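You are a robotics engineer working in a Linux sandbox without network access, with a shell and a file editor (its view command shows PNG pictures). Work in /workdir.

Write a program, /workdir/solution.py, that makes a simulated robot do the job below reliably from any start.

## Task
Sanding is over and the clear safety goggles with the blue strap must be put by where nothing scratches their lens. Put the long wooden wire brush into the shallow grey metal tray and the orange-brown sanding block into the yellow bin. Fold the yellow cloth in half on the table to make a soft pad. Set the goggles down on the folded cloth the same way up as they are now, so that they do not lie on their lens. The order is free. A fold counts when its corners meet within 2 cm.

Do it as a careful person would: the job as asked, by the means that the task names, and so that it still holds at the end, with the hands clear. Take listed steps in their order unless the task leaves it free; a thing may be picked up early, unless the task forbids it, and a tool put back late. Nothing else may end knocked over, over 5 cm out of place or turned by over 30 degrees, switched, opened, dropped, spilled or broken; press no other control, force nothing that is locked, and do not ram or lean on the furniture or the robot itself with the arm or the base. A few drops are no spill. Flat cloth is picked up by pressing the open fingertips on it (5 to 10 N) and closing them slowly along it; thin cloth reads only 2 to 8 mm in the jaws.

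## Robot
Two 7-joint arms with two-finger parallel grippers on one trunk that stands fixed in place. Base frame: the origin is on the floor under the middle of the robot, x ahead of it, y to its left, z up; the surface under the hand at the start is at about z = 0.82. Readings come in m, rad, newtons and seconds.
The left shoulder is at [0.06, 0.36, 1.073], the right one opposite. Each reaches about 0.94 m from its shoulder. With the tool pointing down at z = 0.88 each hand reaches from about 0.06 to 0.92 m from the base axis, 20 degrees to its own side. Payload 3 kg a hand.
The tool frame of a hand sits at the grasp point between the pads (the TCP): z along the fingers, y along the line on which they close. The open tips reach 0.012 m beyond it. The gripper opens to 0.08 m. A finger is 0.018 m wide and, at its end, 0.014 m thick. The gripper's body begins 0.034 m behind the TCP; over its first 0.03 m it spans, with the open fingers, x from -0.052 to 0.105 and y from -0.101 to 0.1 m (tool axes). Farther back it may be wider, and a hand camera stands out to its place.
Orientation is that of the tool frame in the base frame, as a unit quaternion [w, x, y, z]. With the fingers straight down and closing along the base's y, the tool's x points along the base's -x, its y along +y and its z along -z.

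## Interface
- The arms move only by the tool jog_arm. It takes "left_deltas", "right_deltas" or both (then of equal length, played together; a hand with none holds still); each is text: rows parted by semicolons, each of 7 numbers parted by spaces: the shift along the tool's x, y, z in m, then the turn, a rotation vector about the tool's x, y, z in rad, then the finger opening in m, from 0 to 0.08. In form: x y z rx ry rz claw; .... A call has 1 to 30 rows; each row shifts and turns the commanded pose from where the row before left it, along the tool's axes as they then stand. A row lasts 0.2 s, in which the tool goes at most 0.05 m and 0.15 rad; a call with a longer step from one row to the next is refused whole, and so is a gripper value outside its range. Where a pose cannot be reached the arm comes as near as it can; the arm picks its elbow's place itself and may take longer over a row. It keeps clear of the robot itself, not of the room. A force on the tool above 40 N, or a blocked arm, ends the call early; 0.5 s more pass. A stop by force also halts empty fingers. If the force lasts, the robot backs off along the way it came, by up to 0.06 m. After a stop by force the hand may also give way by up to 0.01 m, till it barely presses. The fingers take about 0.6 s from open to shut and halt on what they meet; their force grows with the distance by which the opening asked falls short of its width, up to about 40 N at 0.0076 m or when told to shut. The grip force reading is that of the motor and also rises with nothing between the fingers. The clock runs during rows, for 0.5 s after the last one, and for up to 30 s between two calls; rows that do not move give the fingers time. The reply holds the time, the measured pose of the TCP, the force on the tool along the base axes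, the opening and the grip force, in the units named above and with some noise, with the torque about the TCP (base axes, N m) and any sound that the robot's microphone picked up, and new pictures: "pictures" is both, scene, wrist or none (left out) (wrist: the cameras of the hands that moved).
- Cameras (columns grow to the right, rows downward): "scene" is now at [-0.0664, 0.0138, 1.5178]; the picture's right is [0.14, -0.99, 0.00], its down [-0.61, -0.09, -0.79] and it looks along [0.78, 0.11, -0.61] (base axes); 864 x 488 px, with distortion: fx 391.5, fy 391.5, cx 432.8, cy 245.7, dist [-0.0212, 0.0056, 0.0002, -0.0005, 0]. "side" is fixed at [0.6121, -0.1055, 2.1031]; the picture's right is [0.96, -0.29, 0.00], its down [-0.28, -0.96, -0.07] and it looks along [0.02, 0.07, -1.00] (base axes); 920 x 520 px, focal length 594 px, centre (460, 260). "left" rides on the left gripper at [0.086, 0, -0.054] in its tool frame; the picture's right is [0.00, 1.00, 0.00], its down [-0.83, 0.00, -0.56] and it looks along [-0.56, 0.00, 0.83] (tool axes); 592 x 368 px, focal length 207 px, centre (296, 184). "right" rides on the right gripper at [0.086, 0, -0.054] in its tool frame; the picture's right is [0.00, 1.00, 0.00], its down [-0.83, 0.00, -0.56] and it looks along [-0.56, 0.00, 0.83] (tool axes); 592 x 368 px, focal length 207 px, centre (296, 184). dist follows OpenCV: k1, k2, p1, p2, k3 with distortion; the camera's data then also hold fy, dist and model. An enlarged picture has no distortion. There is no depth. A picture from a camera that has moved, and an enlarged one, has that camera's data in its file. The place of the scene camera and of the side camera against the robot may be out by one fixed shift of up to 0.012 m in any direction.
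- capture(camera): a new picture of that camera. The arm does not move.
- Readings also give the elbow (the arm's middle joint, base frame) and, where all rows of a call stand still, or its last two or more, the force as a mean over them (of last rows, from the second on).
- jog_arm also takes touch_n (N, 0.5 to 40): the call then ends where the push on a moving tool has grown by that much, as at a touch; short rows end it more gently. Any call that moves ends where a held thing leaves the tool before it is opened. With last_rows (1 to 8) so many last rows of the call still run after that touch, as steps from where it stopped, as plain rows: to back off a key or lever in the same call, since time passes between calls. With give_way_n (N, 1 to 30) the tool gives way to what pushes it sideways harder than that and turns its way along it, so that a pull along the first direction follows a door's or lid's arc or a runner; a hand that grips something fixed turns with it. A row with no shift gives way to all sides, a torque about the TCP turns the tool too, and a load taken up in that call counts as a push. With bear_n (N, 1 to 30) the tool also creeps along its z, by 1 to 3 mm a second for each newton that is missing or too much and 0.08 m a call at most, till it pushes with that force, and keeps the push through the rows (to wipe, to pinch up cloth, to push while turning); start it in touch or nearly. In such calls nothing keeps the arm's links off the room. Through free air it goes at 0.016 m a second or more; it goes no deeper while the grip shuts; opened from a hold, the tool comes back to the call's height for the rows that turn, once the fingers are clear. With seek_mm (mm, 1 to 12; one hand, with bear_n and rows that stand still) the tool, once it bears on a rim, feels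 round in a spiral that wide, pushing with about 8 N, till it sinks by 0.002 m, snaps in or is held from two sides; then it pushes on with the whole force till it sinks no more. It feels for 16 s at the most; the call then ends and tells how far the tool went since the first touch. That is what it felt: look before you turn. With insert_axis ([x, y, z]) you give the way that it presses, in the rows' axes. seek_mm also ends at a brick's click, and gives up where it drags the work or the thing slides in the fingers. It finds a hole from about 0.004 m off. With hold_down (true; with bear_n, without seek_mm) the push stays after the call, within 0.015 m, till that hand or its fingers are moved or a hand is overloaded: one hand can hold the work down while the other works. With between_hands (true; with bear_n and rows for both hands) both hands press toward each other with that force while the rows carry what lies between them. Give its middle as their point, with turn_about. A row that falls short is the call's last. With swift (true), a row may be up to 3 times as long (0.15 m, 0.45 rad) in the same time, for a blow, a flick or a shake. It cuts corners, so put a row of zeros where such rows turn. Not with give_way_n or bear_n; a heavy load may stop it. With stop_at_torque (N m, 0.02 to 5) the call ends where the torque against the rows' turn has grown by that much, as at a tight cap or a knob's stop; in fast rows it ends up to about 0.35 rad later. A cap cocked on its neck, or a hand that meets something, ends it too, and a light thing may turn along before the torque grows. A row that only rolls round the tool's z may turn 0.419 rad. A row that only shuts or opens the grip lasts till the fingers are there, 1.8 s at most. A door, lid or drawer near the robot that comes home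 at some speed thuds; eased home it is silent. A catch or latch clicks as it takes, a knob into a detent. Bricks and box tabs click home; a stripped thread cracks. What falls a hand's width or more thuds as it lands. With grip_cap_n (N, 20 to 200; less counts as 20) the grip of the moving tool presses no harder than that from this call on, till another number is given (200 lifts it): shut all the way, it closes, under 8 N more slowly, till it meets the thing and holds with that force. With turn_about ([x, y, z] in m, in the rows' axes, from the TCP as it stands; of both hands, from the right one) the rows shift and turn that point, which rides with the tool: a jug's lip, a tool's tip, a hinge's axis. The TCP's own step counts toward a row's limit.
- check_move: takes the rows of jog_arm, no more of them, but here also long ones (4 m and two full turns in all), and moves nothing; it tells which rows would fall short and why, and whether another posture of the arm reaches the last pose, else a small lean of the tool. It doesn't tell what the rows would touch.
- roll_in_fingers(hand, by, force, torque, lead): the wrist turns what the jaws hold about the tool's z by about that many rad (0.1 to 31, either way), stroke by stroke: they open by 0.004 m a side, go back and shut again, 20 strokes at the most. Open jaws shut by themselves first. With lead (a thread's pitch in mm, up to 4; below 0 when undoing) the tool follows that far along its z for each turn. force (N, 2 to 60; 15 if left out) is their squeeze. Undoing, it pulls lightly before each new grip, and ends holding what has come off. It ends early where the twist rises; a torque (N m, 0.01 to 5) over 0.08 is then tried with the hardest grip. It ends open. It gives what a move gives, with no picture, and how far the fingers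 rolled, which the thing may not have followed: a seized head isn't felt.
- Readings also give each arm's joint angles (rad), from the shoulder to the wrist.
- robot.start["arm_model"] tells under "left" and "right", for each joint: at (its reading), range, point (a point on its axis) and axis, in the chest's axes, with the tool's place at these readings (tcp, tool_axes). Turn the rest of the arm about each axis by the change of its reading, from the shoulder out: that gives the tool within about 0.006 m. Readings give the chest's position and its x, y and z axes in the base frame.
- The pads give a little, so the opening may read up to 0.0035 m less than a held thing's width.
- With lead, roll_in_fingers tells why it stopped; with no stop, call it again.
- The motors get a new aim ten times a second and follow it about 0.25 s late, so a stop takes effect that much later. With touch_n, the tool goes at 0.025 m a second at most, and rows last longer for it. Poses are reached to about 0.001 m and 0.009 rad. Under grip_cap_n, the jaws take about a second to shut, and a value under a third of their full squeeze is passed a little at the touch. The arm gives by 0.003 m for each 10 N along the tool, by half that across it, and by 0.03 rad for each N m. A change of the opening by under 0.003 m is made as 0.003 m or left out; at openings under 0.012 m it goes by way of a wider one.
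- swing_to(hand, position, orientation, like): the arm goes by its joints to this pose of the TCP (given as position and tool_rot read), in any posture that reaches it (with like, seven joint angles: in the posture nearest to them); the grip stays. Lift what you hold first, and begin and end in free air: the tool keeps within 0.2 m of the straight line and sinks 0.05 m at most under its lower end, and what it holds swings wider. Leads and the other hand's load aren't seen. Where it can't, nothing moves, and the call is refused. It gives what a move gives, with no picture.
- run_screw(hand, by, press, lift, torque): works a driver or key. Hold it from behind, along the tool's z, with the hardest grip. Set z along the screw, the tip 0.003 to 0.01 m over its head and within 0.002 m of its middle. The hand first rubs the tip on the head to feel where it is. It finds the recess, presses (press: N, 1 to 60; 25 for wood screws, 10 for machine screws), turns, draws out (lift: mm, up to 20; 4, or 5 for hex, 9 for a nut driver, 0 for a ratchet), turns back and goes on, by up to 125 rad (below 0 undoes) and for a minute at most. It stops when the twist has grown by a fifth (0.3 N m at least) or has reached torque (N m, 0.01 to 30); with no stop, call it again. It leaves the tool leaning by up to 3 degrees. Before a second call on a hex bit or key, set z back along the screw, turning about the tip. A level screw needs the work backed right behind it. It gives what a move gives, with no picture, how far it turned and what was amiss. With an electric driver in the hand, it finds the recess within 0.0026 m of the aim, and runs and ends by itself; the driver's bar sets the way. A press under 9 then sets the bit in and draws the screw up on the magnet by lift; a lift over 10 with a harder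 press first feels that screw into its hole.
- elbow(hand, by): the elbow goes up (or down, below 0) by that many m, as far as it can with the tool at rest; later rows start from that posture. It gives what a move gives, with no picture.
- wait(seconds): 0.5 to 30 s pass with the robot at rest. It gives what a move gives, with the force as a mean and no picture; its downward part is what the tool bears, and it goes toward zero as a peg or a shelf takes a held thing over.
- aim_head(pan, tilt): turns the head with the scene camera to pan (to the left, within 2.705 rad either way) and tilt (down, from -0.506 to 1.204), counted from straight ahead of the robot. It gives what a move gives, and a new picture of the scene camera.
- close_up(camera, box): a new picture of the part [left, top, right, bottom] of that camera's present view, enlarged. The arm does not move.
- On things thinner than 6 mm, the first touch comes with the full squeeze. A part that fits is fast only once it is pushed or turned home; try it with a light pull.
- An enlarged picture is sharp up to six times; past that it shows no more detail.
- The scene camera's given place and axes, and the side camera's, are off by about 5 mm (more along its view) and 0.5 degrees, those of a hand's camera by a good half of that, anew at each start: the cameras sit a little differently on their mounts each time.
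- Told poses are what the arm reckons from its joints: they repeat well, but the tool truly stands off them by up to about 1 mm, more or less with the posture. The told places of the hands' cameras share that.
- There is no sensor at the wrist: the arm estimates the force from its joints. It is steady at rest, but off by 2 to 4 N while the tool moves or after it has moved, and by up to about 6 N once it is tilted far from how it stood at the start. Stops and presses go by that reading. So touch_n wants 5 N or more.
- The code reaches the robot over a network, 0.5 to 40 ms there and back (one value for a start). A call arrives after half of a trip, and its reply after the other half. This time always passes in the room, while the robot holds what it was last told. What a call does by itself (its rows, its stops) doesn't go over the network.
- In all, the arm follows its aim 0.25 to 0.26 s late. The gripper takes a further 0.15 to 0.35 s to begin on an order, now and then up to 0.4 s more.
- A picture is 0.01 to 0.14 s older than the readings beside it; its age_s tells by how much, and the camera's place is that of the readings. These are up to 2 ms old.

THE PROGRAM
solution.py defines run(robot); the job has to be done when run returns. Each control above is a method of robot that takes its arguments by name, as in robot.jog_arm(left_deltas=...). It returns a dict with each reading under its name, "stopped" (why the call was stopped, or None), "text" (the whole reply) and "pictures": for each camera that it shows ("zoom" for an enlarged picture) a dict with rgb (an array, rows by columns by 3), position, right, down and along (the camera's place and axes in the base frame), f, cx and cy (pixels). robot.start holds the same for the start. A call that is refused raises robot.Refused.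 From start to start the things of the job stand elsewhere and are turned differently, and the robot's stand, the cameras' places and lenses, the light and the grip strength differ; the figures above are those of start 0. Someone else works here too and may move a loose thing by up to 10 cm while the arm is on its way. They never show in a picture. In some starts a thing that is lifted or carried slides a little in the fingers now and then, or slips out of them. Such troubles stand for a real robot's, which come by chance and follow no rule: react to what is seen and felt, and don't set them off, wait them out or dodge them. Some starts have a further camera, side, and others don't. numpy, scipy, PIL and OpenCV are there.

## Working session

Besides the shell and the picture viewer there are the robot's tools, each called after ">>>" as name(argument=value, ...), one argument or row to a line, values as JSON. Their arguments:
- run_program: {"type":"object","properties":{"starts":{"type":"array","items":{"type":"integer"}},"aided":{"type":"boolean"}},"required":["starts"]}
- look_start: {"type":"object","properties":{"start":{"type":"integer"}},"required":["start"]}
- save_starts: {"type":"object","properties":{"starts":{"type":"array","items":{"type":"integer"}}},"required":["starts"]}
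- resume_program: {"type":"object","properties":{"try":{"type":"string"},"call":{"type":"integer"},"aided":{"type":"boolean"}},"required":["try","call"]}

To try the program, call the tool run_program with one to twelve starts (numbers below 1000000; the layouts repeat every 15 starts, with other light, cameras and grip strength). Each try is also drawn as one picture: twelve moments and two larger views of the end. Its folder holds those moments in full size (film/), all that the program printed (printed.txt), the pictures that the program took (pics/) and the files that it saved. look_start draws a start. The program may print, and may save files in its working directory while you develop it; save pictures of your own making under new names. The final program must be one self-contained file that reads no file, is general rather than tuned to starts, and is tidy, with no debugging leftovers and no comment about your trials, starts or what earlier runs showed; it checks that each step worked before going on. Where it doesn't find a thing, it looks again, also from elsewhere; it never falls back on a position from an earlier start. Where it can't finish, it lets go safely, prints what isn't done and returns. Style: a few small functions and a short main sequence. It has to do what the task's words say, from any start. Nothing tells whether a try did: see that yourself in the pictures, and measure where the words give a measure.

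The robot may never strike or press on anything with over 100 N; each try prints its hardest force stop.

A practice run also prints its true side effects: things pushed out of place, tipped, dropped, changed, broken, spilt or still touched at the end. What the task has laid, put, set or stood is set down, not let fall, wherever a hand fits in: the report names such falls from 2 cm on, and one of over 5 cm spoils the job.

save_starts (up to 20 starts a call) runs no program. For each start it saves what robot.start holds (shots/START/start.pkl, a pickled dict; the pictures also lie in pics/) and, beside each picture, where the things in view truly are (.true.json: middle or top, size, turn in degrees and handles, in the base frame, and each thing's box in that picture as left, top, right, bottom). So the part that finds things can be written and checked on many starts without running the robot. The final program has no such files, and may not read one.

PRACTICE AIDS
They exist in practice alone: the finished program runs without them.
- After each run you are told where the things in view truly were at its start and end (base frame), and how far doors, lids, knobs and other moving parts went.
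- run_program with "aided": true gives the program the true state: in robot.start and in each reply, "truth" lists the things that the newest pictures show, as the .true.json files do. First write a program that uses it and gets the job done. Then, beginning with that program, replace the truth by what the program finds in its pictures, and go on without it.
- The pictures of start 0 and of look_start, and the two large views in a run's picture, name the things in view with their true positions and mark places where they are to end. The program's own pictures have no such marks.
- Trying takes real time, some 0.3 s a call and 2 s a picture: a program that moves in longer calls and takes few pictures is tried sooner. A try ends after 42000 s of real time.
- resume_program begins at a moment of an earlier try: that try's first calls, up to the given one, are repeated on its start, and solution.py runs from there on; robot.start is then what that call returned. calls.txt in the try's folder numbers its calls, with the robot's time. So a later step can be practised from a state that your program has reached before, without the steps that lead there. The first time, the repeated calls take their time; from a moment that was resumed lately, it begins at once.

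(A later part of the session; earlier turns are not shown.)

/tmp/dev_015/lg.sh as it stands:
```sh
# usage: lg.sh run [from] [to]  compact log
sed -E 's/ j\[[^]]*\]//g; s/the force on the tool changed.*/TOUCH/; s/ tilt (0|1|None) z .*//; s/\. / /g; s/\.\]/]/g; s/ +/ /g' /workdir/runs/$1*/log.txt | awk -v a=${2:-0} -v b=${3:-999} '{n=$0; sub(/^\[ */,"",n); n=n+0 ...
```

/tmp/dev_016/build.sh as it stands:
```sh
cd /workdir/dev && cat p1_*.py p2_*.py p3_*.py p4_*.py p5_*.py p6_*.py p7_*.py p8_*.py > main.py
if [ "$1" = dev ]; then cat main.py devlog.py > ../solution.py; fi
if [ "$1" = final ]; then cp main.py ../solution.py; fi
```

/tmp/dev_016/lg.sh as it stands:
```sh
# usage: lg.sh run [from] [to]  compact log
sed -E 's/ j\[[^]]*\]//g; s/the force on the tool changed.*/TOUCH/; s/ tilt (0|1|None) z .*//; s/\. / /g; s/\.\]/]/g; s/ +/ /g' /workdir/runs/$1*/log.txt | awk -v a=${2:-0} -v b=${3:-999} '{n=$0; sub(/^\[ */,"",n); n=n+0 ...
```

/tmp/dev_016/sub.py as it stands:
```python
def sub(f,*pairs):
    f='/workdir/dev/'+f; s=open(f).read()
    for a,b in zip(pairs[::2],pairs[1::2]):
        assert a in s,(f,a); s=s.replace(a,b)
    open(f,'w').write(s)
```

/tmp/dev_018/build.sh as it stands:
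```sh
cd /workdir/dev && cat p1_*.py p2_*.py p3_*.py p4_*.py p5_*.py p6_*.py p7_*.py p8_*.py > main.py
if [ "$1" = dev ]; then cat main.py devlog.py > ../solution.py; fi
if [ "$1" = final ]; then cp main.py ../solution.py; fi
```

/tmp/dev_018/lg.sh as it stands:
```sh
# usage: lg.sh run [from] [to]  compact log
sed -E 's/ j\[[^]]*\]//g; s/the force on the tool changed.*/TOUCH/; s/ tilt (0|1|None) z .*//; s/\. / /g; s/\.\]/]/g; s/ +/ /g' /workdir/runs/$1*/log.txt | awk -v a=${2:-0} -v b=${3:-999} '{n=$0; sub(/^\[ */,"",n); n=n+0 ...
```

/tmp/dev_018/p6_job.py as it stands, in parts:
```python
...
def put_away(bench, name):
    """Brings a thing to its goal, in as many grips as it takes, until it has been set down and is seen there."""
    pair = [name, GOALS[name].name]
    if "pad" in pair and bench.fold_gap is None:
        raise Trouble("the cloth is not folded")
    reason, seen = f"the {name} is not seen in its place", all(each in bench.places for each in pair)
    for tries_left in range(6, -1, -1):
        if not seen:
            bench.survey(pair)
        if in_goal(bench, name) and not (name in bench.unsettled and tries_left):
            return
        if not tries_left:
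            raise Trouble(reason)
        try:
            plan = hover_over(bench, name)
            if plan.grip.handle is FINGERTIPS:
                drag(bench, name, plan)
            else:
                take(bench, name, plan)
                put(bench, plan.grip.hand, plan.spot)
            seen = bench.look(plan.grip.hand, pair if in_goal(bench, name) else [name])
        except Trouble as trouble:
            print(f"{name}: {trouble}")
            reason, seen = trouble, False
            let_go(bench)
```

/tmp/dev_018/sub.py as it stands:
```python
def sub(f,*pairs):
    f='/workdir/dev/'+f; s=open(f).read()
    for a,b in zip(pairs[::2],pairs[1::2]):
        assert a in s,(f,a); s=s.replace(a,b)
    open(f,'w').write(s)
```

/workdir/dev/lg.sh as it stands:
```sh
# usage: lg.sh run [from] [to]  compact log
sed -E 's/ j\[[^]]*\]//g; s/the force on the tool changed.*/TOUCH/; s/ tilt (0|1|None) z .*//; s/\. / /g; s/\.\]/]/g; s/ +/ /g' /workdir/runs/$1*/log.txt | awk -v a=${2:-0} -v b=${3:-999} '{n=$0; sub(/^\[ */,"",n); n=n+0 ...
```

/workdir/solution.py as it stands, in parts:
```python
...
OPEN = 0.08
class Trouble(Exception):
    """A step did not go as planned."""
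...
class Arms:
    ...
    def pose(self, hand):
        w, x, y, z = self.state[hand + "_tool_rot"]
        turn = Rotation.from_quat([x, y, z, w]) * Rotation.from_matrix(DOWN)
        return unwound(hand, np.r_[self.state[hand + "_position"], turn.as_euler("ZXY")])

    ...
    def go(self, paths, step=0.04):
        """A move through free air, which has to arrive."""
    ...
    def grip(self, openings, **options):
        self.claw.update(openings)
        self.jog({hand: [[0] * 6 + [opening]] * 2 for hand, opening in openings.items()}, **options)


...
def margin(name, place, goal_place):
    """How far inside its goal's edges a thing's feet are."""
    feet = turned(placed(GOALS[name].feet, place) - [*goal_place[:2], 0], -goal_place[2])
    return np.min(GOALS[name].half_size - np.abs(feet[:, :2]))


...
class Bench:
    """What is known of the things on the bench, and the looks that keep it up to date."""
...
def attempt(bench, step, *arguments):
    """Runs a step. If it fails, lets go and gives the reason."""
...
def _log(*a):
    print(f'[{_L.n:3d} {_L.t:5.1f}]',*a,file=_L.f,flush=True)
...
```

```bash
cd /workdir && sh dev/lg.sh 018_start69 0 130 | grep -v "fit \(cloth\|goggles\|bin\|tray\)\| view \(left\|right\)$\|w80.0 F[^{]*$\|let_go\|plan_putting" | cut -c1-150 | head -120
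```

```text
[ 3 2.4] fit block 0.83 [790 9] -72 err [1 4] 2
[ 3 2.4] fit block 0.70 [784 -1] -79 err [-5 -6] -5
[ 3 2.4] fit brush 0.82 [822 188] -8 err [-3 3] 0
[ 3 2.4] fit brush 0.48 [817 174] -3 err [ -8 -11] 5
[ 3 2.4] plan_taking cost 3.8 right s-36 779 43 844 ypr -72 0 10 r0.703 0.2s
[ 6 24.4] fit brush 0.42 [812 190] -9 err [-13 5] -1
[ 6 24.4] fit BRUSH 0.55 [819 186] -8 err [-6 1] 0
[ 6 24.4] fit block 0.94 [786 9] -74 err [-3 4] 0
[ 6 24.4] plan_taking cost 2.6 right s36 796 -25 843 ypr 106 0 -5 r0.704 0.2s
[ 9 33.4] fit block 0.86 [792 1] -74 err [ 3 -4] -0
[ 11 41.3] rx24 803 -33 862 ypr 106 0 -5 w80.0 F[0, 0, 1] {'touch_n': 8} 
[ 12 44.0] rx11 802 -33 843 ypr 106 -0 -5 w80.0 F[-1, 0, 1] {'touch_n': 5} 
[ 13 45.9] rx2 802 -33 844 ypr 106 -0 -5 w67.4 F[0, 0, 1] {'grip_cap_n': 200} 
[ 13 45.9] take done ['block']
[ 14 47.7] rx19 782 -91 920 ypr 80 -0 -4 w17.4 F[-1, -1, 1] stopped in row 6 (right hand): the held thing left the tool; the commanded pose is now the
[ 14 47.7] put TROUBLE it slipped out of the jaws
[ 15 48.6] rx2 782 -92 920 ypr 80 -0 -4 w0.0 F[-1, -1, 1] 
[ 16 50.1] rx2 782 -91 920 ypr 80 -0 -4 w79.8 F[-1, 0, 0] 
[ 17 52.1] rx7 782 -91 1050 ypr 80 -0 -4 w79.8 F[0, -1, 0] 
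[ 20 55.8] fit brush 0.86 [820 188] -8 err [-5 3] 0
[ 20 55.8] fit brush 0.46 [816 177] -3 err [-9 -8] 5
[ 20 55.8] fit block 0.86 [789 -13] -76 err [2 2] 2
[ 20 55.8] fit block 0.69 [790 -18] -79 err [ 3 -3] -1
[ 20 55.8] plan_taking cost 2.3 right s36 798 -48 843 ypr 104 10 -5 r0.703 0.2s
[ 22 67.6] rx22 798 -50 971 ypr 104 10 -5 w79.8 F[-1, 0, 0] 
[ 23 67.6] fit block 0.88 [790 -17] -77 err [ 3 -2] 1
[ 24 69.8] rx2 798 -52 974 ypr 103 10 -5 w79.8 F[0, 1, 0] 
[ 25 75.1] rx24 799 -53 862 ypr 103 10 -5 w79.8 F[0, -1, 0] {'touch_n': 8} 
[ 26 77.8] rx11 798 -52 843 ypr 103 10 -5 w79.8 F[-1, -1, -1] {'touch_n': 5} 
[ 27 79.6] rx2 798 -53 844 ypr 103 10 -5 w67.2 F[0, -1, 2] {'grip_cap_n': 200} 
[ 27 79.6] take done ['block']
[ 28 84.0] rx19 750 -281 964 ypr -6 10 0 w66.2 F[0, 1, 0] 
[ 29 84.0] view right HELD block at [-41 0 8] yaw -1 tilt 2
[ 30 84.0] view left HELD block at [-41 0 8] yaw -1 tilt 2
[ 31 87.7] rx7 750 -280 966 ypr -7 10 0 w66.2 F[0, 2, 0] 
[ 32 92.6] rx22 749 -280 864 ypr -7 10 -0 w66.2 F[-1, -1, 1] {'touch_n': 8} 
[ 33 94.6] rx11 750 -280 855 ypr -6 10 -0 w65.9 F[-1, 0, 0] {'touch_n': 5} stopped in row 7 (right hand): TOUCH
[ 34 96.0] rx7 750 -280 854 ypr -6 10 -0 w65.9 F[0, -1, 2] {'touch_n': 8} stopped in row 5 (right hand): TOUCH
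[ 36 99.5] put done ['right']
[ 37 99.5] fit block 0.75 [ 790 -287] 176 err [ 0 -3] 2 tilt 6 z [0.824, 0.866]
[ 37 99.5] put_away done ['block']
[ 37 99.5] plan_taking cost 0.5 left s0 822 188 845 ypr -8 -15 0 r0.645 0.1s
[ 40 108.6] fit brush 0.77 [820 186] -8 err [-5 1] 0
[ 42 115.1] lx24 821 186 865 ypr -8 -15 -0 w80.0 F[-2, -1, -2] {'touch_n': 8} 
[ 43 118.1] lx12 820 186 845 ypr -8 -15 -0 w80.0 F[-1, -2, -1] {'touch_n': 5} 
[ 44 119.6] lx2 820 186 845 ypr -8 -15 -0 w28.0 F[-2, -2, 1] {'grip_cap_n': 200} 
[ 44 119.6] take done ['brush']
[ 45 121.4] lx24 728 108 870 ypr -31 -15 0 w0.0 F[-2, -2, -2] stopped in row 7 (left hand): the held thing left the tool; the commanded pose is now th
[ 45 121.4] put TROUBLE it slipped out of the jaws
[ 46 122.3] lx2 729 108 870 ypr -31 -15 0 w0.0 F[-2, -2, -2] 
[ 51 128.8] fit brush 0.41 [737 119] -16 err [-20 -4] -3 tilt 85 z [0.818, 0.849]
[ 51 128.8] fit BRUSH 0.76 [750 114] -12 err [-7 -9] 1 tilt 85 z [0.818, 0.849]
[ 51 128.8] plan_taking cost 0.5 left s0 750 114 845 ypr -12 -15 0 r0.596 0.2s
[ 54 139.6] fit brush 0.43 [738 118] -15 err [-19 -5] -2 tilt 85 z [0.818, 0.849]
[ 54 139.6] fit BRUSH 0.83 [742 114] -12 err [-15 -9] 1 tilt 85 z [0.818, 0.849]
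[ 56 146.3] lx24 742 114 865 ypr -13 -15 -0 w80.0 F[-1, -1, -2] {'touch_n': 8} 
[ 57 149.2] lx12 742 114 845 ypr -12 -15 -0 w80.0 F[1, -1, -1] {'touch_n': 5} 
[ 58 151.3] ** MOVED wire brush [0.757, 0.123, 0.834] -> [0.755, 0.111, 0.834] -12.0 90
[ 58 151.3] lx2 742 114 845 ypr -12 -15 -0 w37.8 F[1, -1, -1] {'grip_cap_n': 200} 
[ 58 151.3] take done ['brush']
[ 59 152.8] lx21 695 40 870 ypr -24 -15 0 w0.0 F[-2, -2, -2] stopped in row 6 (left hand): the held thing left the tool; the commanded pose is now the
[ 59 152.8] put TROUBLE it slipped out of the jaws
[ 60 153.8] lx2 695 40 870 ypr -24 -15 0 w0.0 F[-1, -1, -1] 
[ 65 160.5] fit brush 0.42 [730 98] -14 err [-17 -3] -2 tilt 85 z [0.818, 0.849]
[ 65 160.5] fit BRUSH 0.77 [738 94] -12 err [-9 -7] 0 tilt 85 z [0.818, 0.849]
[ 65 160.5] plan_taking cost 0.5 left s0 738 94 845 ypr -12 -15 0 r0.593 0.2s
[ 68 170.2] fit brush 0.43 [726 98] -12 err [-21 -3] 0 tilt 85 z [0.818, 0.849]
[ 68 170.2] fit BRUSH 0.85 [744 90] -11 err [ -3 -11] 1 tilt 85 z [0.818, 0.849]
[ 70 177.1] lx24 746 91 864 ypr -11 -15 0 w80.0 F[-2, -1, -2] {'touch_n': 8} 
[ 71 179.8] lx11 745 90 844 ypr -11 -15 0 w80.0 F[0, 0, -2] {'touch_n': 5} 
[ 72 181.9] lx2 745 90 845 ypr -11 -15 0 w37.8 F[0, -1, -2] {'grip_cap_n': 200} 
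[ 72 181.9] take done ['brush']
[ 73 183.2] lx20 718 51 870 ypr -19 -15 0 w9.6 F[-1, -1, -2] stopped in row 4 (left hand): the held thing left the tool; the commanded pose is now the
[ 73 183.2] put TROUBLE it slipped out of the jaws
[ 74 184.1] lx2 718 51 870 ypr -19 -15 0 w0.0 F[-1, -1, -2] 
[ 75 185.8] lx2 718 51 870 ypr -19 -15 0 w79.8 F[-1, -1, -2] 
[ 76 187.8] lx7 717 51 1001 ypr -19 -15 0 w79.8 F[0, -1, -3] 
[ 79 191.0] fit brush 0.44 [725 88] -14 err [-20 -4] -3 tilt 85 z [0.818, 0.849]
[ 79 191.0] fit BRUSH 0.82 [741 84] -11 err [-4 -8] 0 tilt 85 z [0.818, 0.849]
[ 79 191.0] plan_taking cost 0.5 left s0 741 84 845 ypr -11 -15 0 r0.599 0.2s
[ 81 201.0] lx13 741 85 974 ypr -11 -15 0 w79.8 F[-1, 0, -2] 
[ 82 201.0] fit brush 0.41 [724 84] -14 err [-21 -8] -3 tilt 85 z [0.818, 0.849]
[ 82 201.0] fit BRUSH 0.80 [732 83] -11 err [-13 -9] 0 tilt 85 z [0.818, 0.849]
[ 83 202.8] lx2 732 84 975 ypr -11 -15 -0 w79.8 F[0, -1, -2] 
[ 84 208.1] lx24 733 83 866 ypr -11 -15 -0 w79.8 F[0, -2, -2] {'touch_n': 8} 
[ 85 211.0] lx12 732 82 845 ypr -10 -15 0 w79.8 F[-1, -2, -1] {'touch_n': 5} 
[ 86 212.7] lx2 732 83 845 ypr -10 -15 0 w37.8 F[0, -2, -1] {'grip_cap_n': 200} 
[ 86 212.7] take done ['brush']
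[ 87 213.9] lx20 706 45 870 ypr -18 -15 0 w0.0 F[-2, -1, -2] stopped in row 4 (left hand): the held thing left the tool; the commanded pose is now the
[ 87 213.9] put TROUBLE it slipped out of the jaws
[ 88 214.8] lx2 706 45 870 ypr -18 -15 0 w0.0 F[0, -1, -2] 
[ 93 221.4] fit brush 0.46 [725 76] -12 err [-17 -4] -4 tilt 85 z [0.818, 0.849]
[ 93 221.4] fit BRUSH 0.83 [731 73] -8 err [-11 -7] -0 tilt 85 z [0.818, 0.849]
[ 93 221.4] plan_taking cost 0.5 right s0 731 73 845 ypr 172 12 0 r0.681 0.2s
[ 96 234.7] fit BRUSH 0.77 [735 73] -8 err [-7 -7] -0 tilt 85 z [0.818, 0.849]
[ 98 241.5] rx24 735 73 864 ypr 172 12 0 w80.0 F[0, -1, 0] {'touch_n': 8} 
[ 99 244.2] rx11 735 72 845 ypr 172 12 -0 w80.0 F[0, 0, 0] {'touch_n': 5} 
[100 245.7] rx2 735 72 845 ypr 172 12 -0 w37.8 F[0, 0, 0] {'grip_cap_n': 200} 
[100 245.7] take done ['brush']
[101 247.4] rx18 691 -12 902 ypr 145 12 -0 w0.0 F[0, -1, 0] stopped in row 6 (right hand): the held thing left the tool; the commanded pose is now the
[101 247.4] put TROUBLE it slipped out of the jaws
[102 248.3] rx2 691 -12 902 ypr 145 12 -0 w0.0 F[0, -1, 0] 
[103 249.9] rx2 691 -12 902 ypr 145 12 -0 w79.7 F[0, -1, 0] 
[104 251.8] rx7 691 -13 1032 ypr 145 12 -0 w79.7 F[0, -1, -1] 
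[107 257.1] fit brush 0.41 [709 51] -18 err [-18 -1] -3 tilt 85 z [0.818, 0.85]
[107 257.1] fit BRUSH 0.75 [718 45] -15 err [-9 -7] 0 tilt 85 z [0.818, 0.85]
[107 257.1] plan_taking cost 0.5 right s0 718 45 845 ypr 165 12 0 r0.658 0.2s
[109 269.7] rx28 719 44 974 ypr 165 12 0 w79.7 F[1, 0, 0] 
[110 269.7] fit brush 0.35 [728 43] -18 err [ 1 -9] -3 tilt 85 z [0.818, 0.85]
[110 269.7] fit BRUSH 0.76 [719 45] -15 err [-8 -7] 0 tilt 85 z [0.818, 0.85]
[111 271.1] rx2 719 44 975 ypr 165 12 -0 w79.7 F[0, 0, 0] 
[112 276.5] rx24 719 44 865 ypr 165 12 0 w79.7 F[0, -2, 0] {'touch_n': 8} 
[113 279.2] rx11 719 44 846 ypr 165 12 0 w79.7 F[0, -2, 0] {'touch_n': 5} 
[114 280.9] rx2 719 44 846 ypr 165 12 -0 w37.8 F[-1, -2, 0] {'grip_cap_n': 200} 
[114 280.9] take done ['brush']
[115 285.5] rx20 570 -253 904 ypr 66 12 0 w37.8 F[2, 0, -1] 
[116 285.5] view right HELD brush at [ 6 -0 11] yaw -0 tilt 90
[117 285.5] view left HELD brush at [ 6 -0 11] yaw -0 tilt 90
[118 288.7] rx5 569 -253 903 ypr 66 12 -0 w37.8 F[1, 0, -1] 
[119 291.0] rx9 569 -253 867 ypr 66 12 -0 w37.8 F[0, 0, -1] {'touch_n': 8} 
```

```bash
cd /workdir && cat dev/pinches.py; python3 dev/pinches.py 018; sh dev/lg.sh 018_start60 52 69 | grep -v "fit " | cut -c1-170
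```

```text
import sys,glob,re,json,numpy as np
o=[]
for pat in sys.argv[1:]:
  for d in sorted(glob.glob(f'/workdir/runs/{pat}*')):
    L=open(d+'/log.txt').read().splitlines()
    for i,l in enumerate(L):
        if "'bear_n': 8, 'grip" in l and i+4<len(L):
            C=[x for x in L[i+1:i+7] if 'corners' in x][:2]
            if len(C)<2 or float(re.search(r' w([0-9.]+)',l)[1])>20: continue
            X=[float(x) for x in re.findall(r'[lr]x\d+ (\d+)',l)]; r=[]
            for c,x in zip(C,X):
                m,e=[np.array(json.loads(t)) for t in c.split('corners')[1].split('err')]; r.append(f'{m[:,0].sum()-2*x:.0f}/{(m-e)[:,0].sum()-2*x:.0f}')
            nxt=' '.join(L[i+1:i+22]); g=re.search(r'FOLDGAP (\S+) true \[(.*?)\]',nxt) if 'pinch done' in ' '.join(L[i+1:i+8]) else None
            o.append(f"{d.split('start')[1]}: {' '.join(r)} -> {g and (g[1]+'/'+str(max(float(x) for x in g[2].split()))[:-2])}")
print('; '.join(o))
58: 2/-1 6/6 -> 2/6; 59: -2/0 4/1 -> -2/12; 60: -5/2 3/7 -> 4/11; 61: -2/-3 11/1 -> 0/5; 62: -5/-1 4/5 -> 14/6; 63: -4/-12 7/4 -> None; 63: 7/0 5/2 -> 1/6; 64: -1/0 -3/7 -> 2/6; 65: -4/-1 8/2 -> -1/7; 66: 2/0 2/6 -> 4/3; 67: 0/3 1/2 -> 2/5; 68: -6/0 4/6 -> 4/5; 69: -4/-4 2/1 -> 2/6
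[ 52 131.8] view right
[ 53 139.2] lx15 600 132 976 ypr -91 0 -0 w59.8 F[0, 0, -1] | rx15 594 -78 977 ypr 88 -0 0 w60.1 F[-1, -1, 1] 
[ 54 139.2] view left
[ 54 139.2] corners [[732.0, 155.0], [468.0, 162.0]] err [[-4.0, -1.0], [-5.0, -1.0]]
[ 55 139.2] view right
[ 55 139.2] corners [[726.0, -108.0], [469.0, -100.0]] err [[-6.0, -3.0], [0.0, -2.0]]
[ 56 140.6] lx4 600 133 911 ypr -91 -0 0 w59.8 F[0, 1, -1] | rx4 598 -80 911 ypr 89 -0 0 w60.1 F[0, 1, 2] 
[ 57 144.3] lx16 600 133 836 ypr -91 -0 0 w59.8 F[-2, 1, -1] | rx16 600 -80 836 ypr 89 -0 0 w60.1 F[-1, 1, 1] {'touch_n': 8} 
[ 58 145.8] lx5 601 133 833 ypr -91 -0 0 w59.8 F[-1, 1, 7] | rx5 600 -79 834 ypr 89 0 -0 w60.1 F[-1, -2, 8] {'bear_n': 8} 
[ 59 148.5] lx11 602 133 833 ypr -90 -0 0 w4.3 F[0, -1, 9] | rx11 600 -79 834 ypr 89 0 -0 w2.5 F[-1, 0, 8] {'bear_n': 8, 'grip_cap_n': 200} 
[ 60 148.5] view left
[ 60 148.5] corners [[706.0, 158.0], [493.0, 161.0]] err [[-2.0, 2.0], [-5.0, 1.0]]
[ 61 148.5] view right
[ 61 148.5] corners [[700.0, -109.0], [503.0, -103.0]] err [[-6.0, -5.0], [2.0, -5.0]]
[ 61 148.5] pinch done []
[ 62 152.7] ** MOVED polishing cloth [0.6, 0.031, 0.822] -> [0.491, 0.033, 0.902] None None
[ 62 152.7] lx18 490 134 963 ypr -91 0 -1 w2.5 F[0, -2, -1] | rx18 487 -78 962 ypr 89 0 0 w2.5 F[-1, 0, 0] 
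[ 63 153.7] lx2 490 134 962 ypr -91 0 -1 w2.5 F[-1, -1, -1] | rx2 487 -78 962 ypr 89 0 0 w2.5 F[-1, 0, 0] 
[ 64 159.0] ** MOVED polishing cloth [0.489, 0.033, 0.902] -> [0.647, 0.033, 0.826] None None
[ 64 159.0] lx24 690 132 848 ypr -90 0 0 w2.5 F[0, 0, 3] | rx24 688 -79 845 ypr 89 -0 -0 w2.5 F[0, 0, 1] 
[ 65 161.6] lx2 690 132 849 ypr -90 -0 0 w50.0 F[0, 0, 0] | rx2 688 -79 845 ypr 89 -0 -0 w49.7 F[0, -1, 0] 
[ 66 163.3] lx6 691 134 978 ypr -90 0 -0 w50.0 F[0, 0, -1] | rx6 688 -80 981 ypr 90 -0 0 w49.7 F[-1, -1, 0] 
[ 67 163.3] view left
[ 67 163.3] corners [[714.0, 159.0], [586.0, 164.0]] err [[113.0, -2.0], [-4.0, 1.0]]
[ 68 163.3] view right
[ 68 163.3] corners [[706.0, -96.0], [585.0, -100.0]] err [[120.0, -1.0], [-1.0, -5.0]]
[ 68 163.3] FOLDGAP 4 true [ 2 11 11 2]
[ 68 163.3] fold done []
[ 68 163.3] plan_taking cost 0.0 left s0 656 345 886 ypr -68 0 0 r0.509 0.0s
[ 69 167.6] rx18 438 -619 1200 ypr 34 -0 0 w49.7 F[-1, 1, 1] 
```

```bash
cd /workdir && sh dev/lg.sh 018_start61 7 33 | grep -v "fit \(cloth\|goggles\|tray\|brush\|BRUSH\)\| view \(left\|right\)$\|let_go" | cut -c1-150; sh dev/lg.sh 018_start67 26 44 | grep -v "fit \(cloth\|goggles\|bin\|block\)\| view \(left\|right\)$\|let_go" | cut -c1-150
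```

```text
[ 7 28.5] rx2 810 14 973 ypr 47 -12 -5 w80.0 F[0, 0, -1] 
[ 8 33.8] ** MOVED sanding block [0.83, 0.042, 0.837] -> [0.836, -0.051, 0.837] 49.0 0
[ 8 33.8] rx24 811 14 865 ypr 47 -12 -5 w80.0 F[-1, -1, 4] {'touch_n': 8} 
[ 9 35.2] rx13 811 14 865 ypr 47 -12 -5 w80.0 F[-1, 0, 1] {'touch_n': 5} stopped in row 4 (right hand): TOUCH
[ 10 36.6] rx13 811 14 866 ypr 47 -12 -5 w80.0 F[0, -1, 1] {'touch_n': 8} stopped in row 4 (right hand): TOUCH
[ 10 36.6] take TROUBLE the hand met something on its way down to the block
[ 11 38.5] rx7 811 14 995 ypr 47 -12 -5 w80.0 F[0, 0, -2] 
[ 12 42.5] lx15 440 240 1220 ypr 0 -10 -0 w80.0 F[-1, 0, 0] | rx15 461 -272 1220 ypr 0 -9 0 w80.0 F[0, 0, -3] 
[ 14 42.5] fit block 0.93 [835 -49] 48 err [-1 2] -1
[ 14 42.5] fit block 0.81 [839 -51] 47 err [ 3 -0] -2
[ 14 42.5] fit bin 0.87 [ 879 -309] 31 err [-9 15] 3
[ 14 42.5] fit bin 0.97 [ 880 -323] 28 err [-8 1] 0
[ 14 42.5] plan_taking cost 3.4 right s-24 819 -67 843 ypr 48 -12 -5 r0.683 0.1s
[ 15 49.5] lx10 441 561 1201 ypr -34 0 0 w80.0 F[0, 0, 0] 
[ 16 53.1] rx15 820 -66 975 ypr 48 -12 -5 w80.0 F[0, 1, 0] 
[ 17 53.1] fit block 0.91 [842 -52] 48 err [ 7 -1] -1
[ 18 54.4] rx2 826 -70 973 ypr 48 -12 -5 w80.0 F[0, 0, -1] 
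[ 19 59.7] rx24 827 -71 873 ypr 48 -12 -5 w80.0 F[0, 0, -1] {'touch_n': 8} stopped in row 24 (right hand): TOUCH
[ 20 60.9] rx16 827 -71 873 ypr 48 -12 -5 w80.0 F[-1, 0, 0] {'touch_n': 5} stopped in row 3 (right hand): TOUCH
[ 21 62.4] rx17 827 -71 873 ypr 48 -12 -5 w80.0 F[0, -1, 0] {'touch_n': 8} stopped in row 5 (right hand): TOUCH
[ 21 62.4] take TROUBLE the hand met something on its way down to the block
[ 22 64.3] rx7 827 -70 1002 ypr 48 -12 -5 w80.0 F[0, 0, -1] 
[ 23 67.8] lx14 440 240 1219 ypr 0 -10 -0 w80.0 F[-1, 0, -1] | rx14 459 -269 1220 ypr 0 -10 -0 w80.0 F[0, 0, -3] 
[ 25 67.8] fit block 0.95 [836 -49] 49 err [-1 2] 0
[ 25 67.8] fit block 0.85 [838 -53] 48 err [ 2 -2] -1
[ 25 67.8] fit bin 0.89 [ 879 -308] 31 err [-9 16] 3
[ 25 67.8] fit bin 0.96 [ 880 -323] 28 err [-8 1] 0
[ 25 67.8] plan_taking cost 4.3 right s-24 820 -67 843 ypr 49 -12 5 r0.699 0.1s
[ 26 74.0] lx10 441 561 1201 ypr -34 -0 -0 w80.0 F[0, 0, 0] 
[ 27 77.5] rx15 820 -69 971 ypr 49 -12 5 w80.0 F[0, 0, -2] 
[ 28 77.5] fit block 0.88 [844 -50] 48 err [7 1] -1
[ 29 78.8] rx2 828 -68 974 ypr 48 -12 5 w80.0 F[0, 0, -1] 
[ 30 84.1] rx24 827 -68 863 ypr 48 -12 5 w80.0 F[0, 0, -1] {'touch_n': 8} 
[ 31 87.1] rx12 829 -67 843 ypr 48 -12 5 w80.0 F[1, 0, -2] {'touch_n': 5} 
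[ 32 88.9] rx2 829 -67 843 ypr 48 -12 5 w67.3 F[0, -1, -1] {'grip_cap_n': 200} 
[ 32 88.9] take done ['block']
[ 32 88.9] plan_putting cost 2.9 right s-24 860 -348 849 ypr 28 -12 0 r0.677 0.0s
[ 33 92.5] rx15 860 -348 964 ypr 28 -12 0 w67.3 F[0, -1, -2] 
[ 26 75.2] lx2 740 141 846 ypr -73 -0 -0 w27.9 F[1, 0, -2] {'grip_cap_n': 200} 
[ 26 75.2] take done ['brush']
[ 26 75.2] plan_putting cost 0.4 left s0 447 -247 850 ypr -114 0 0 r0.632 0.0s
[ 27 78.7] lx22 529 -139 902 ypr -103 0 0 w0.0 F[0, 1, 2] stopped in row 15 (left hand): the held thing left the tool; the commanded pose is now the
[ 27 78.7] put TROUBLE it slipped out of the jaws
[ 28 79.6] lx2 529 -139 903 ypr -103 -0 0 w0.0 F[0, 0, 0] 
[ 29 81.2] lx2 529 -139 903 ypr -103 -0 0 w80.0 F[0, 0, 0] 
[ 30 83.1] lx7 529 -139 1033 ypr -103 -0 0 w80.0 F[0, 1, 0] 
[ 31 87.0] lx16 440 239 1221 ypr 0 -10 0 w80.0 F[0, 1, 0] | rx16 460 -270 1219 ypr 0 -10 0 w80.0 F[1, 0, 1] 
[ 33 87.0] fit BRUSH 0.51 [514 -44] -65 err [-41 59] 0 tilt 85 z [0.818, 0.849]
[ 33 87.0] fit tray 0.47 [ 443 -245] -90 err [-2 4] -1
[ 33 87.0] fit tray 0.61 [ 442 -249] -90 err [-3 0] -1
[ 33 87.0] plan_taking cost 0.4 left s0 514 -44 845 ypr -65 0 0 r0.521 0.2s
[ 34 94.1] rx10 439 -620 1201 ypr 34 -0 -0 w80.0 F[3, 0, 0] 
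[ 35 97.0] lx12 515 -44 974 ypr -65 -0 0 w80.0 F[0, 2, -1] 
[ 36 97.0] fit tray 0.49 [ 444 -245] -90 err [-1 4] -1
[ 36 97.0] fit BRUSH 0.76 [ 542 -107] -66 err [-13 -4] -1 tilt 85 z [0.818, 0.849]
[ 36 97.0] plan_taking cost 2.0 left s-53 521 -59 845 ypr -66 0 0 r0.535 0.2s
[ 37 99.2] lx3 520 -58 975 ypr -66 0 -0 w80.0 F[0, 1, -1] 
[ 38 99.2] fit tray 0.46 [ 444 -245] -90 err [-1 4] -1
[ 38 99.2] fit brush 0.41 [538 -95] -68 err [-17 8] -3 tilt 85 z [0.818, 0.849]
[ 38 99.2] fit BRUSH 0.85 [ 542 -107] -66 err [-13 -4] -1 tilt 85 z [0.818, 0.849]
[ 39 100.9] lx2 520 -59 975 ypr -66 0 -0 w80.0 F[0, 2, -1] 
[ 40 106.2] lx24 520 -59 865 ypr -66 0 -0 w80.0 F[0, 1, -2] {'touch_n': 8} 
[ 41 108.9] lx11 520 -58 845 ypr -66 0 -0 w80.0 F[2, 1, 1] {'touch_n': 5} 
[ 42 110.7] lx2 520 -57 845 ypr -66 0 -0 w13.9 F[2, 1, 1] {'grip_cap_n': 200} 
[ 42 110.7] take done ['brush']
[ 42 110.7] plan_putting cost 1.2 left s-53 442 -195 849 ypr -90 0 0 r0.586 0.0s
[ 43 113.2] lx10 442 -196 902 ypr -90 -0 0 w13.9 F[0, 1, -1] 
[ 44 113.2] view left HELD brush at [-56 12 11] yaw -0 tilt 90
```

```bash
cd /workdir/dev && python3 - <<'EOF'
from sub import sub
sub('p6_job.py','for tries_left in range(6, -1, -1):','for tries_left in range(10, -1, -1):')
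EOF
cat > drop_hook.py <<'EOF'


# ---- development: recovery test, the jaws open once on the way into the bin
_carry=carry; _dropped=[]
def carry(bench,hand,pose):
    if not _dropped and margin('block',pose[[0,1,3]],bench.places['bin'])>-0.07:
        _dropped.append(1); a=bench.arms; start=a.pose(hand)
        _carry(bench,hand,pose)
        u=(bench.robot.start['left_position'][0]*1e4)%1000/1000; u=int(u*1000)%3
        way=(start-pose)[:2]; way/=np.linalg.norm(way)
        if u: a.go({hand:[a.pose(hand)+np.r_[way*(0.05,0.17)[u-1],0,0,0,0]]})
        _log('DROP variant',u); a.grip({hand:OPEN}); raise Trouble('test drop %d'%u)
    _carry(bench,hand,pose)
def _run(robot):
    bench=Bench(robot); attempt(bench,Bench.survey,["cloth","bin","tray","block","brush","goggles"])
    print('result',attempt(bench,put_away,'block'),bench.unsettled)
BUDGET=110
EOF
sh build.sh dev; cat drop_hook.py >> ../solution.py
```

```text
(no output)
```

>>> run_program(
  starts=[2,4,6,7,10,12,14,1],
  aided=true,
)

```text
start 2: the program ran to its end; ended at 83 s after 32 calls; force stops 0; side effects: sanding block was dropped, not set down; sanding block was let fall 9 cm into its place; picture: runs/019_start2/film.png
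truly, at the start (base frame, m): wire brush middle [0.834, 0.076, 0.839], turned -35.0 degrees; silver plug tray top [0.527, -0.4, 0.824], turned 90.0 degrees; sanding block middle [0.744, -0.091, 0.837], turned 70.0 degrees; parts bin middle [0.756, -0.341, 0.87], turned -137.0 degrees; polishing cloth middle [0.499, -0.069, 0.821], its own corners [[0.632, -0.205, 0.821], [0.636, 0.055, 0.821], [0.373, 0.062, 0.821], [0.369, -0.198, 0.821]], 100% lying open; body repair table top top [0.61, -0.3, 0.82], turned 90.0 degrees; safety goggles middle [0.538, 0.246, 0.857], turned -113.0 degrees; plug tray middle [0.527, -0.4, 0.837], turned 90.0 degrees; wheel weight middle [0.697, -0.286, 0.827], turned -125.0 degrees; wheel weight middle [0.73, -0.313, 0.827], turned -136.0 degrees; wheel weight middle [0.731, -0.246, 0.827], turned -126.0 degrees; wheel weight middle [0.762, -0.28, 0.827], turned -148.0 degrees; felt pad middle [0.8, 0.33, 0.84], turned -180.0 degrees
truly, at the end (base frame, m): wire brush middle [0.834, 0.076, 0.839], turned -35.0 degrees; silver plug tray top [0.527, -0.4, 0.824], turned 90.0 degrees; sanding block middle [0.744, -0.346, 0.845], turned 43.0 degrees; parts bin middle [0.756, -0.341, 0.87], turned -137.0 degrees; polishing cloth middle [0.499, -0.069, 0.821], its own corners [[0.632, -0.205, 0.821], [0.636, 0.055, 0.821], [0.373, 0.062, 0.821], [0.369, -0.198, 0.821]], 100% lying open; body repair table top top [0.61, -0.3, 0.82], turned 90.0 degrees; safety goggles middle [0.538, 0.246, 0.857], turned -113.0 degrees; wheel weight middle [0.73, -0.313, 0.827], turned -136.0 degrees; wheel weight middle [0.697, -0.286, 0.827], turned -125.0 degrees; wheel weight middle [0.762, -0.28, 0.827], turned -148.0 degrees; wheel weight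 middle [0.731, -0.246, 0.827], turned -126.0 degrees; plug tray middle [0.527, -0.4, 0.837], turned 90.0 degrees
block: test drop 0
result None set()
calls 32 t 82.6 cpu 23

start 4: the program ran to its end; ended at 110 s after 44 calls; force stops 0; side effects: none; picture: runs/019_start4/film.png
truly, at the start (base frame, m): wire brush middle [0.853, 0.219, 0.839], turned 27.0 degrees; silver plug tray top [0.617, -0.25, 0.824], turned 90.0 degrees; sanding block middle [0.762, 0.037, 0.837], turned 141.0 degrees; parts bin middle [0.828, -0.401, 0.87], turned -20.0 degrees; polishing cloth middle [0.549, 0.082, 0.821], its own corners [[0.682, -0.055, 0.821], [0.686, 0.206, 0.821], [0.423, 0.213, 0.821], [0.419, -0.048, 0.821]], 100% lying open; body repair table top top [0.66, -0.15, 0.82], turned 90.0 degrees; safety goggles middle [0.459, 0.414, 0.857], turned -143.0 degrees; plug tray middle [0.617, -0.25, 0.837], turned 90.0 degrees
truly, at the end (base frame, m): wire brush middle [0.853, 0.219, 0.839], turned 27.0 degrees; silver plug tray top [0.617, -0.25, 0.824], turned 90.0 degrees; sanding block middle [0.815, -0.41, 0.846], turned 156.0 degrees; parts bin middle [0.828, -0.401, 0.87], turned -20.0 degrees; polishing cloth middle [0.549, 0.082, 0.821], its own corners [[0.682, -0.055, 0.821], [0.686, 0.206, 0.821], [0.423, 0.213, 0.821], [0.419, -0.048, 0.821]], 100% lying open; body repair table top top [0.66, -0.15, 0.82], turned 90.0 degrees; safety goggles middle [0.459, 0.414, 0.857], turned -143.0 degrees; wheel weight middle [0.772, -0.423, 0.827], turned -32.0 degrees; wheel weight middle [0.816, -0.437, 0.827], turned -19.0 degrees; wheel weight middle [0.755, -0.466, 0.827], turned -9.0 degrees; wheel weight middle [0.806,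 -0.478, 0.827], turned -8.0 degrees; plug tray middle [0.617, -0.25, 0.837], turned 90.0 degrees; car sponge middle [0.7, -0.65, 0.84]; car sponge middle [0.55, -0.65, 0.84]
block: it slipped out of the jaws
block: the jaws missed the block
result None set()
calls 44 t 110.3 cpu 26

start 6: the program ran to its end; ended at 91 s after 35 calls; force stops 0; side effects: sanding block was dropped, not set down; sanding block was let fall 9 cm into its place; picture: runs/019_start6/film.png
truly, at the start (base frame, m): wire brush middle [0.933, 0.143, 0.839], turned -175.0 degrees; silver plug tray top [0.596, -0.3, 0.824], turned 90.0 degrees; sanding block middle [0.813, 0.016, 0.837], turned -146.0 degrees; parts bin middle [0.827, -0.309, 0.87], turned 41.0 degrees; polishing cloth middle [0.599, 0.031, 0.821], its own corners [[0.732, -0.105, 0.821], [0.736, 0.155, 0.821], [0.473, 0.162, 0.821], [0.469, -0.098, 0.821]], 100% lying open; body repair table top top [0.71, -0.2, 0.82], turned 90.0 degrees; safety goggles middle [0.51, 0.365, 0.857], turned 17.0 degrees; plug tray middle [0.596, -0.3, 0.837], turned 90.0 degrees
truly, at the end (base frame, m): wire brush middle [0.933, 0.143, 0.839], turned -175.0 degrees; silver plug tray top [0.596, -0.3, 0.824], turned 90.0 degrees; sanding block middle [0.825, -0.328, 0.846], turned -138.0 degrees; parts bin middle [0.827, -0.309, 0.87], turned 41.0 degrees; polishing cloth middle [0.599, 0.031, 0.821], its own corners [[0.732, -0.105, 0.821], [0.736, 0.155, 0.821], [0.473, 0.162, 0.821], [0.469, -0.098, 0.821]], 100% lying open; body repair table top top [0.71, -0.2, 0.82], turned 90.0 degrees; safety goggles middle [0.51, 0.365, 0.857], turned 17.0 degrees; wheel weight middle [0.852, -0.338, 0.827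], turned 42.0 degrees; wheel weight middle [0.818, -0.37, 0.827], turned 30.0 degrees; wheel weight middle [0.884, -0.366, 0.827], turned 53.0 degrees; wheel weight middle [0.849, -0.405, 0.827], turned 52.0 degrees; plug tray middle [0.596, -0.3, 0.837], turned 90.0 degrees; car sponge middle [0.75, -0.7, 0.84]
block: test drop 0
result None set()
calls 35 t 91.0 cpu 27

start 7: the program ran to its end; ended at 186 s after 80 calls; force stops 0; side effects: sanding block was dropped, not set down; sanding block was let fall 12 cm into its place; picture: runs/019_start7/film.png
truly, at the start (base frame, m): wire brush middle [0.741, 0.141, 0.839], turned -73.0 degrees; silver plug tray top [0.45, -0.246, 0.824], turned 90.0 degrees; sanding block middle [0.618, -0.112, 0.837], turned 77.0 degrees; parts bin middle [0.829, -0.351, 0.87], turned 69.0 degrees; polishing cloth middle [0.499, 0.132, 0.821], its own corners [[0.632, -0.005, 0.821], [0.636, 0.256, 0.821], [0.373, 0.263, 0.821], [0.369, 0.002, 0.821]], 100% lying open; body repair table top top [0.61, -0.1, 0.82], turned 90.0 degrees; safety goggles middle [0.503, 0.469, 0.857], turned -156.0 degrees; plug tray middle [0.45, -0.246, 0.837], turned 90.0 degrees
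truly, at the end (base frame, m): wire brush middle [0.741, 0.141, 0.839], turned -73.0 degrees; silver plug tray top [0.45, -0.246, 0.824], turned 90.0 degrees; sanding block middle [0.787, -0.325, 0.841], turned 70.0 degrees; parts bin middle [0.829, -0.351, 0.87], turned 69.0 degrees; polishing cloth middle [0.499, 0.132, 0.821], its own corners [[0.632, -0.005, 0.821], [0.636, 0.256, 0.821], [0.373, 0.263, 0.821], [0.369, 0.002, 0.821]], 100% lying open; body repair table top top [0.61, -0.1, 0.82], turned 90.0 degrees; safety goggles middle [0.503, 0.469, 0.857], turned -156.0 degrees; wheel weight middle [0.865, -0.364, 0.827], turned 70.0 degrees; wheel weight middle [0.85, -0.408, 0.827], turned 57.0 degrees; wheel weight middle [0.906, -0.374, 0.827], turned 81.0 degrees; wheel weight middle [0.893, -0.425, 0.827], turned 80.0 degrees; felt pad middle [0.8, 0.53, 0.84], turned -180.0 degrees; plug tray middle [0.45, -0.246, 0.837], turned 90.0 degrees
block: test drop 1
block: no hand reaches the block
block: no hand reaches the block
block: no hand reaches the block
block: no hand reaches the block
block: no hand reaches the block
block: no hand reaches the block
block: no hand reaches the block
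block: no hand reaches the block
block: the fingertips did not land on the block
result None {'block'}
calls 80 t 185.8 cpu 98

start 10: the program ran to its end; ended at 62 s after 23 calls; force stops 0; side effects: sanding block was dropped, not set down; sanding block was let fall 10 cm into its place; picture: runs/019_start10/film.png
truly, at the start (base frame, m): wire brush middle [0.708, 0.034, 0.839], turned 92.0 degrees; silver plug tray top [0.45, -0.234, 0.824], turned 90.0 degrees; sanding block middle [0.656, -0.23, 0.837], turned 134.0 degrees; parts bin middle [0.826, -0.421, 0.87], turned -3.0 degrees; polishing cloth middle [0.499, 0.132, 0.821], its own corners [[0.632, -0.005, 0.821], [0.636, 0.256, 0.821], [0.373, 0.263, 0.821], [0.369, 0.002, 0.821]], 100% lying open; body repair table top top [0.61, -0.1, 0.82], turned 90.0 degrees; safety goggles middle [0.52, 0.484, 0.857], turned -177.0 degrees; plug tray middle [0.45, -0.234, 0.837], turned 90.0 degrees; felt pad middle [0.8, 0.53, 0.84], turned -180.0 degrees
truly, at the end (base frame, m): wire brush middle [0.708, 0.034, 0.839], turned 92.0 degrees; silver plug tray top [0.45, -0.234, 0.824], turned 90.0 degrees; sanding block middle [0.814, -0.374, 0.858], turned -178.0 degrees; parts bin middle [0.826, -0.421, 0.87], turned -3.0 degrees; polishing cloth middle [0.499, 0.132, 0.821], its own corners [[0.632, -0.005, 0.821], [0.636, 0.256, 0.821], [0.373, 0.263, 0.821], [0.369, 0.002, 0.821]], 100% lying open; body repair table top top [0.61, -0.1, 0.82], turned 90.0 degrees; safety goggles middle [0.52, 0.484, 0.857], turned -177.0 degrees; car sponge middle [0.65, -0.6, 0.84]; car sponge middle [0.5, -0.6, 0.84]; wheel weight middle [0.776, -0.505, 0.827], turned 8.0 degrees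; wheel weight middle [0.778, -0.458, 0.827], turned -14.0 degrees; wheel weight middle [0.828, -0.501, 0.827], turned 9.0 degrees; wheel weight middle [0.825, -0.459, 0.827], turned -2.0 degrees; plug tray middle [0.45, -0.234, 0.837], turned 90.0 degrees
block: test drop 0
result cannot see the block {'block'}
calls 23 t 62.1 cpu 30

start 12: the program ran to its end; ended at 80 s after 33 calls; force stops 0; side effects: none; picture: runs/019_start12/film.png
truly, at the start (base frame, m): wire brush middle [0.869, 0.199, 0.839], turned 98.0 degrees; silver plug tray top [0.5, -0.2, 0.824], turned 90.0 degrees; sanding block middle [0.774, 0.001, 0.837], turned -120.0 degrees; parts bin middle [0.731, -0.334, 0.87], turned -113.0 degrees; polishing cloth middle [0.499, 0.132, 0.821], its own corners [[0.632, -0.005, 0.821], [0.636, 0.256, 0.821], [0.373, 0.263, 0.821], [0.369, 0.002, 0.821]], 100% lying open; body repair table top top [0.61, -0.1, 0.82], turned 90.0 degrees; safety goggles middle [0.518, 0.402, 0.857], turned 141.0 degrees; plug tray middle [0.5, -0.2, 0.837], turned 90.0 degrees; wheel weight middle [0.67, -0.257, 0.827], turned -103.0 degrees
truly, at the end (base frame, m): wire brush middle [0.869, 0.199, 0.839], turned 98.0 degrees; silver plug tray top [0.5, -0.2, 0.824], turned 90.0 degrees; sanding block middle [0.724, -0.334, 0.845], turned -112.0 degrees; parts bin middle [0.731, -0.334, 0.87], turned -113.0 degrees; polishing cloth middle [0.499, 0.132, 0.821], its own corners [[0.632, -0.005, 0.821], [0.636, 0.256, 0.821], [0.373, 0.263, 0.821], [0.369, 0.002, 0.821]], 100% lying open; body repair table top top [0.61, -0.1, 0.82], turned 90.0 degrees; safety goggles middle [0.518, 0.402, 0.857], turned 141.0 degrees; wheel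 weight middle [0.696, -0.319, 0.827], turned -112.0 degrees; wheel weight middle [0.655, -0.307, 0.827], turned -101.0 degrees; wheel weight middle [0.713, -0.276, 0.827], turned -125.0 degrees; wheel weight middle [0.67, -0.257, 0.827], turned -103.0 degrees; car sponge middle [0.65, -0.6, 0.84]; plug tray middle [0.5, -0.2, 0.837], turned 90.0 degrees; car sponge middle [0.5, -0.6, 0.84]
block: it slipped out of the jaws
result None set()
calls 33 t 80.1 cpu 19

start 14: the program ran to its end; ended at 84 s after 33 calls; force stops 0; side effects: none; picture: runs/019_start14/film.png
truly, at the start (base frame, m): wire brush middle [0.892, 0.08, 0.839], turned -159.0 degrees; silver plug tray top [0.559, -0.35, 0.824], turned 90.0 degrees; sanding block middle [0.741, -0.166, 0.837], turned -83.0 degrees; parts bin middle [0.829, -0.418, 0.87], turned 156.0 degrees; polishing cloth middle [0.549, -0.018, 0.821], its own corners [[0.682, -0.155, 0.821], [0.686, 0.106, 0.821], [0.423, 0.113, 0.821], [0.419, -0.148, 0.821]], 100% lying open; body repair table top top [0.66, -0.25, 0.82], turned 90.0 degrees; safety goggles middle [0.521, 0.272, 0.857], turned -148.0 degrees; plug tray middle [0.559, -0.35, 0.837], turned 90.0 degrees; felt pad middle [0.85, 0.38, 0.84], turned -180.0 degrees
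truly, at the end (base frame, m): wire brush middle [0.892, 0.08, 0.839], turned -159.0 degrees; silver plug tray top [0.559, -0.35, 0.824], turned 90.0 degrees; sanding block middle [0.836, -0.411, 0.846], turned -23.0 degrees; parts bin middle [0.829, -0.418, 0.87], turned 156.0 degrees; polishing cloth middle [0.549, -0.018, 0.821], its own corners [[0.682, -0.155, 0.821], [0.686, 0.106, 0.821], [0.423, 0.113, 0.821], [0.419, -0.148, 0.821]], 100% lying open; body repair table top top [0.66, -0.25, 0.82], turned 90.0 degrees; safety goggles middle [0.521, 0.272, 0.857], turned -148.0 degrees; wheel weight middle [0.888, -0.399, 0.827], turned 144.0 degrees; wheel weight middle [0.845, -0.382, 0.827], turned 157.0 degrees; wheel weight middle [0.906, -0.357, 0.827], turned 167.0 degrees; wheel weight middle [0.857, -0.342, 0.827], turned 168.0 degrees; plug tray middle [0.559, -0.35, 0.837], turned 90.0 degrees; car sponge middle [0.7, -0.75, 0.84]
block: it slipped out of the jaws
result None set()
calls 33 t 83.6 cpu 22

start 1: the program ran to its end; ended at 65 s after 24 calls; force stops 0; side effects: sanding block was dropped, not set down; sanding block was let fall 11 cm into its place; picture: runs/019_start1/film.png
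truly, at the start (base frame, m): wire brush middle [0.892, 0.23, 0.839], turned -37.0 degrees; silver plug tray top [0.665, -0.3, 0.824], turned 90.0 degrees; sanding block middle [0.83, 0.042, 0.837], turned 47.0 degrees; parts bin middle [0.888, -0.324, 0.87], turned 28.0 degrees; polishing cloth middle [0.599, 0.032, 0.821], its own corners [[0.732, -0.105, 0.821], [0.736, 0.156, 0.821], [0.473, 0.163, 0.821], [0.469, -0.098, 0.821]], 100% lying open; body repair table top top [0.71, -0.2, 0.82], turned 90.0 degrees; safety goggles middle [0.661, 0.373, 0.857], turned -26.0 degrees; plug tray middle [0.665, -0.3, 0.837], turned 90.0 degrees
truly, at the end (base frame, m): wire brush middle [0.892, 0.23, 0.839], turned -37.0 degrees; silver plug tray top [0.665, -0.3, 0.824], turned 90.0 degrees; sanding block middle [0.875, -0.172, 0.854], turned 33.0 degrees; parts bin middle [0.888, -0.324, 0.87], turned 28.0 degrees; polishing cloth middle [0.599, 0.032, 0.821], its own corners [[0.732, -0.105, 0.821], [0.736, 0.156, 0.821], [0.473, 0.163, 0.821], [0.469, -0.098, 0.821]], 100% lying open; body repair table top top [0.71, -0.2, 0.82], turned 90.0 degrees; safety goggles middle [0.661, 0.373, 0.857], turned -26.0 degrees; car sponge middle [0.6, -0.7, 0.84]; car sponge middle [0.75, -0.7, 0.84]; plug tray middle [0.665, -0.3, 0.837], turned 90.0 degrees
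block: test drop 2
result cannot see the block {'block'}
calls 24 t 65.1 cpu 31
```

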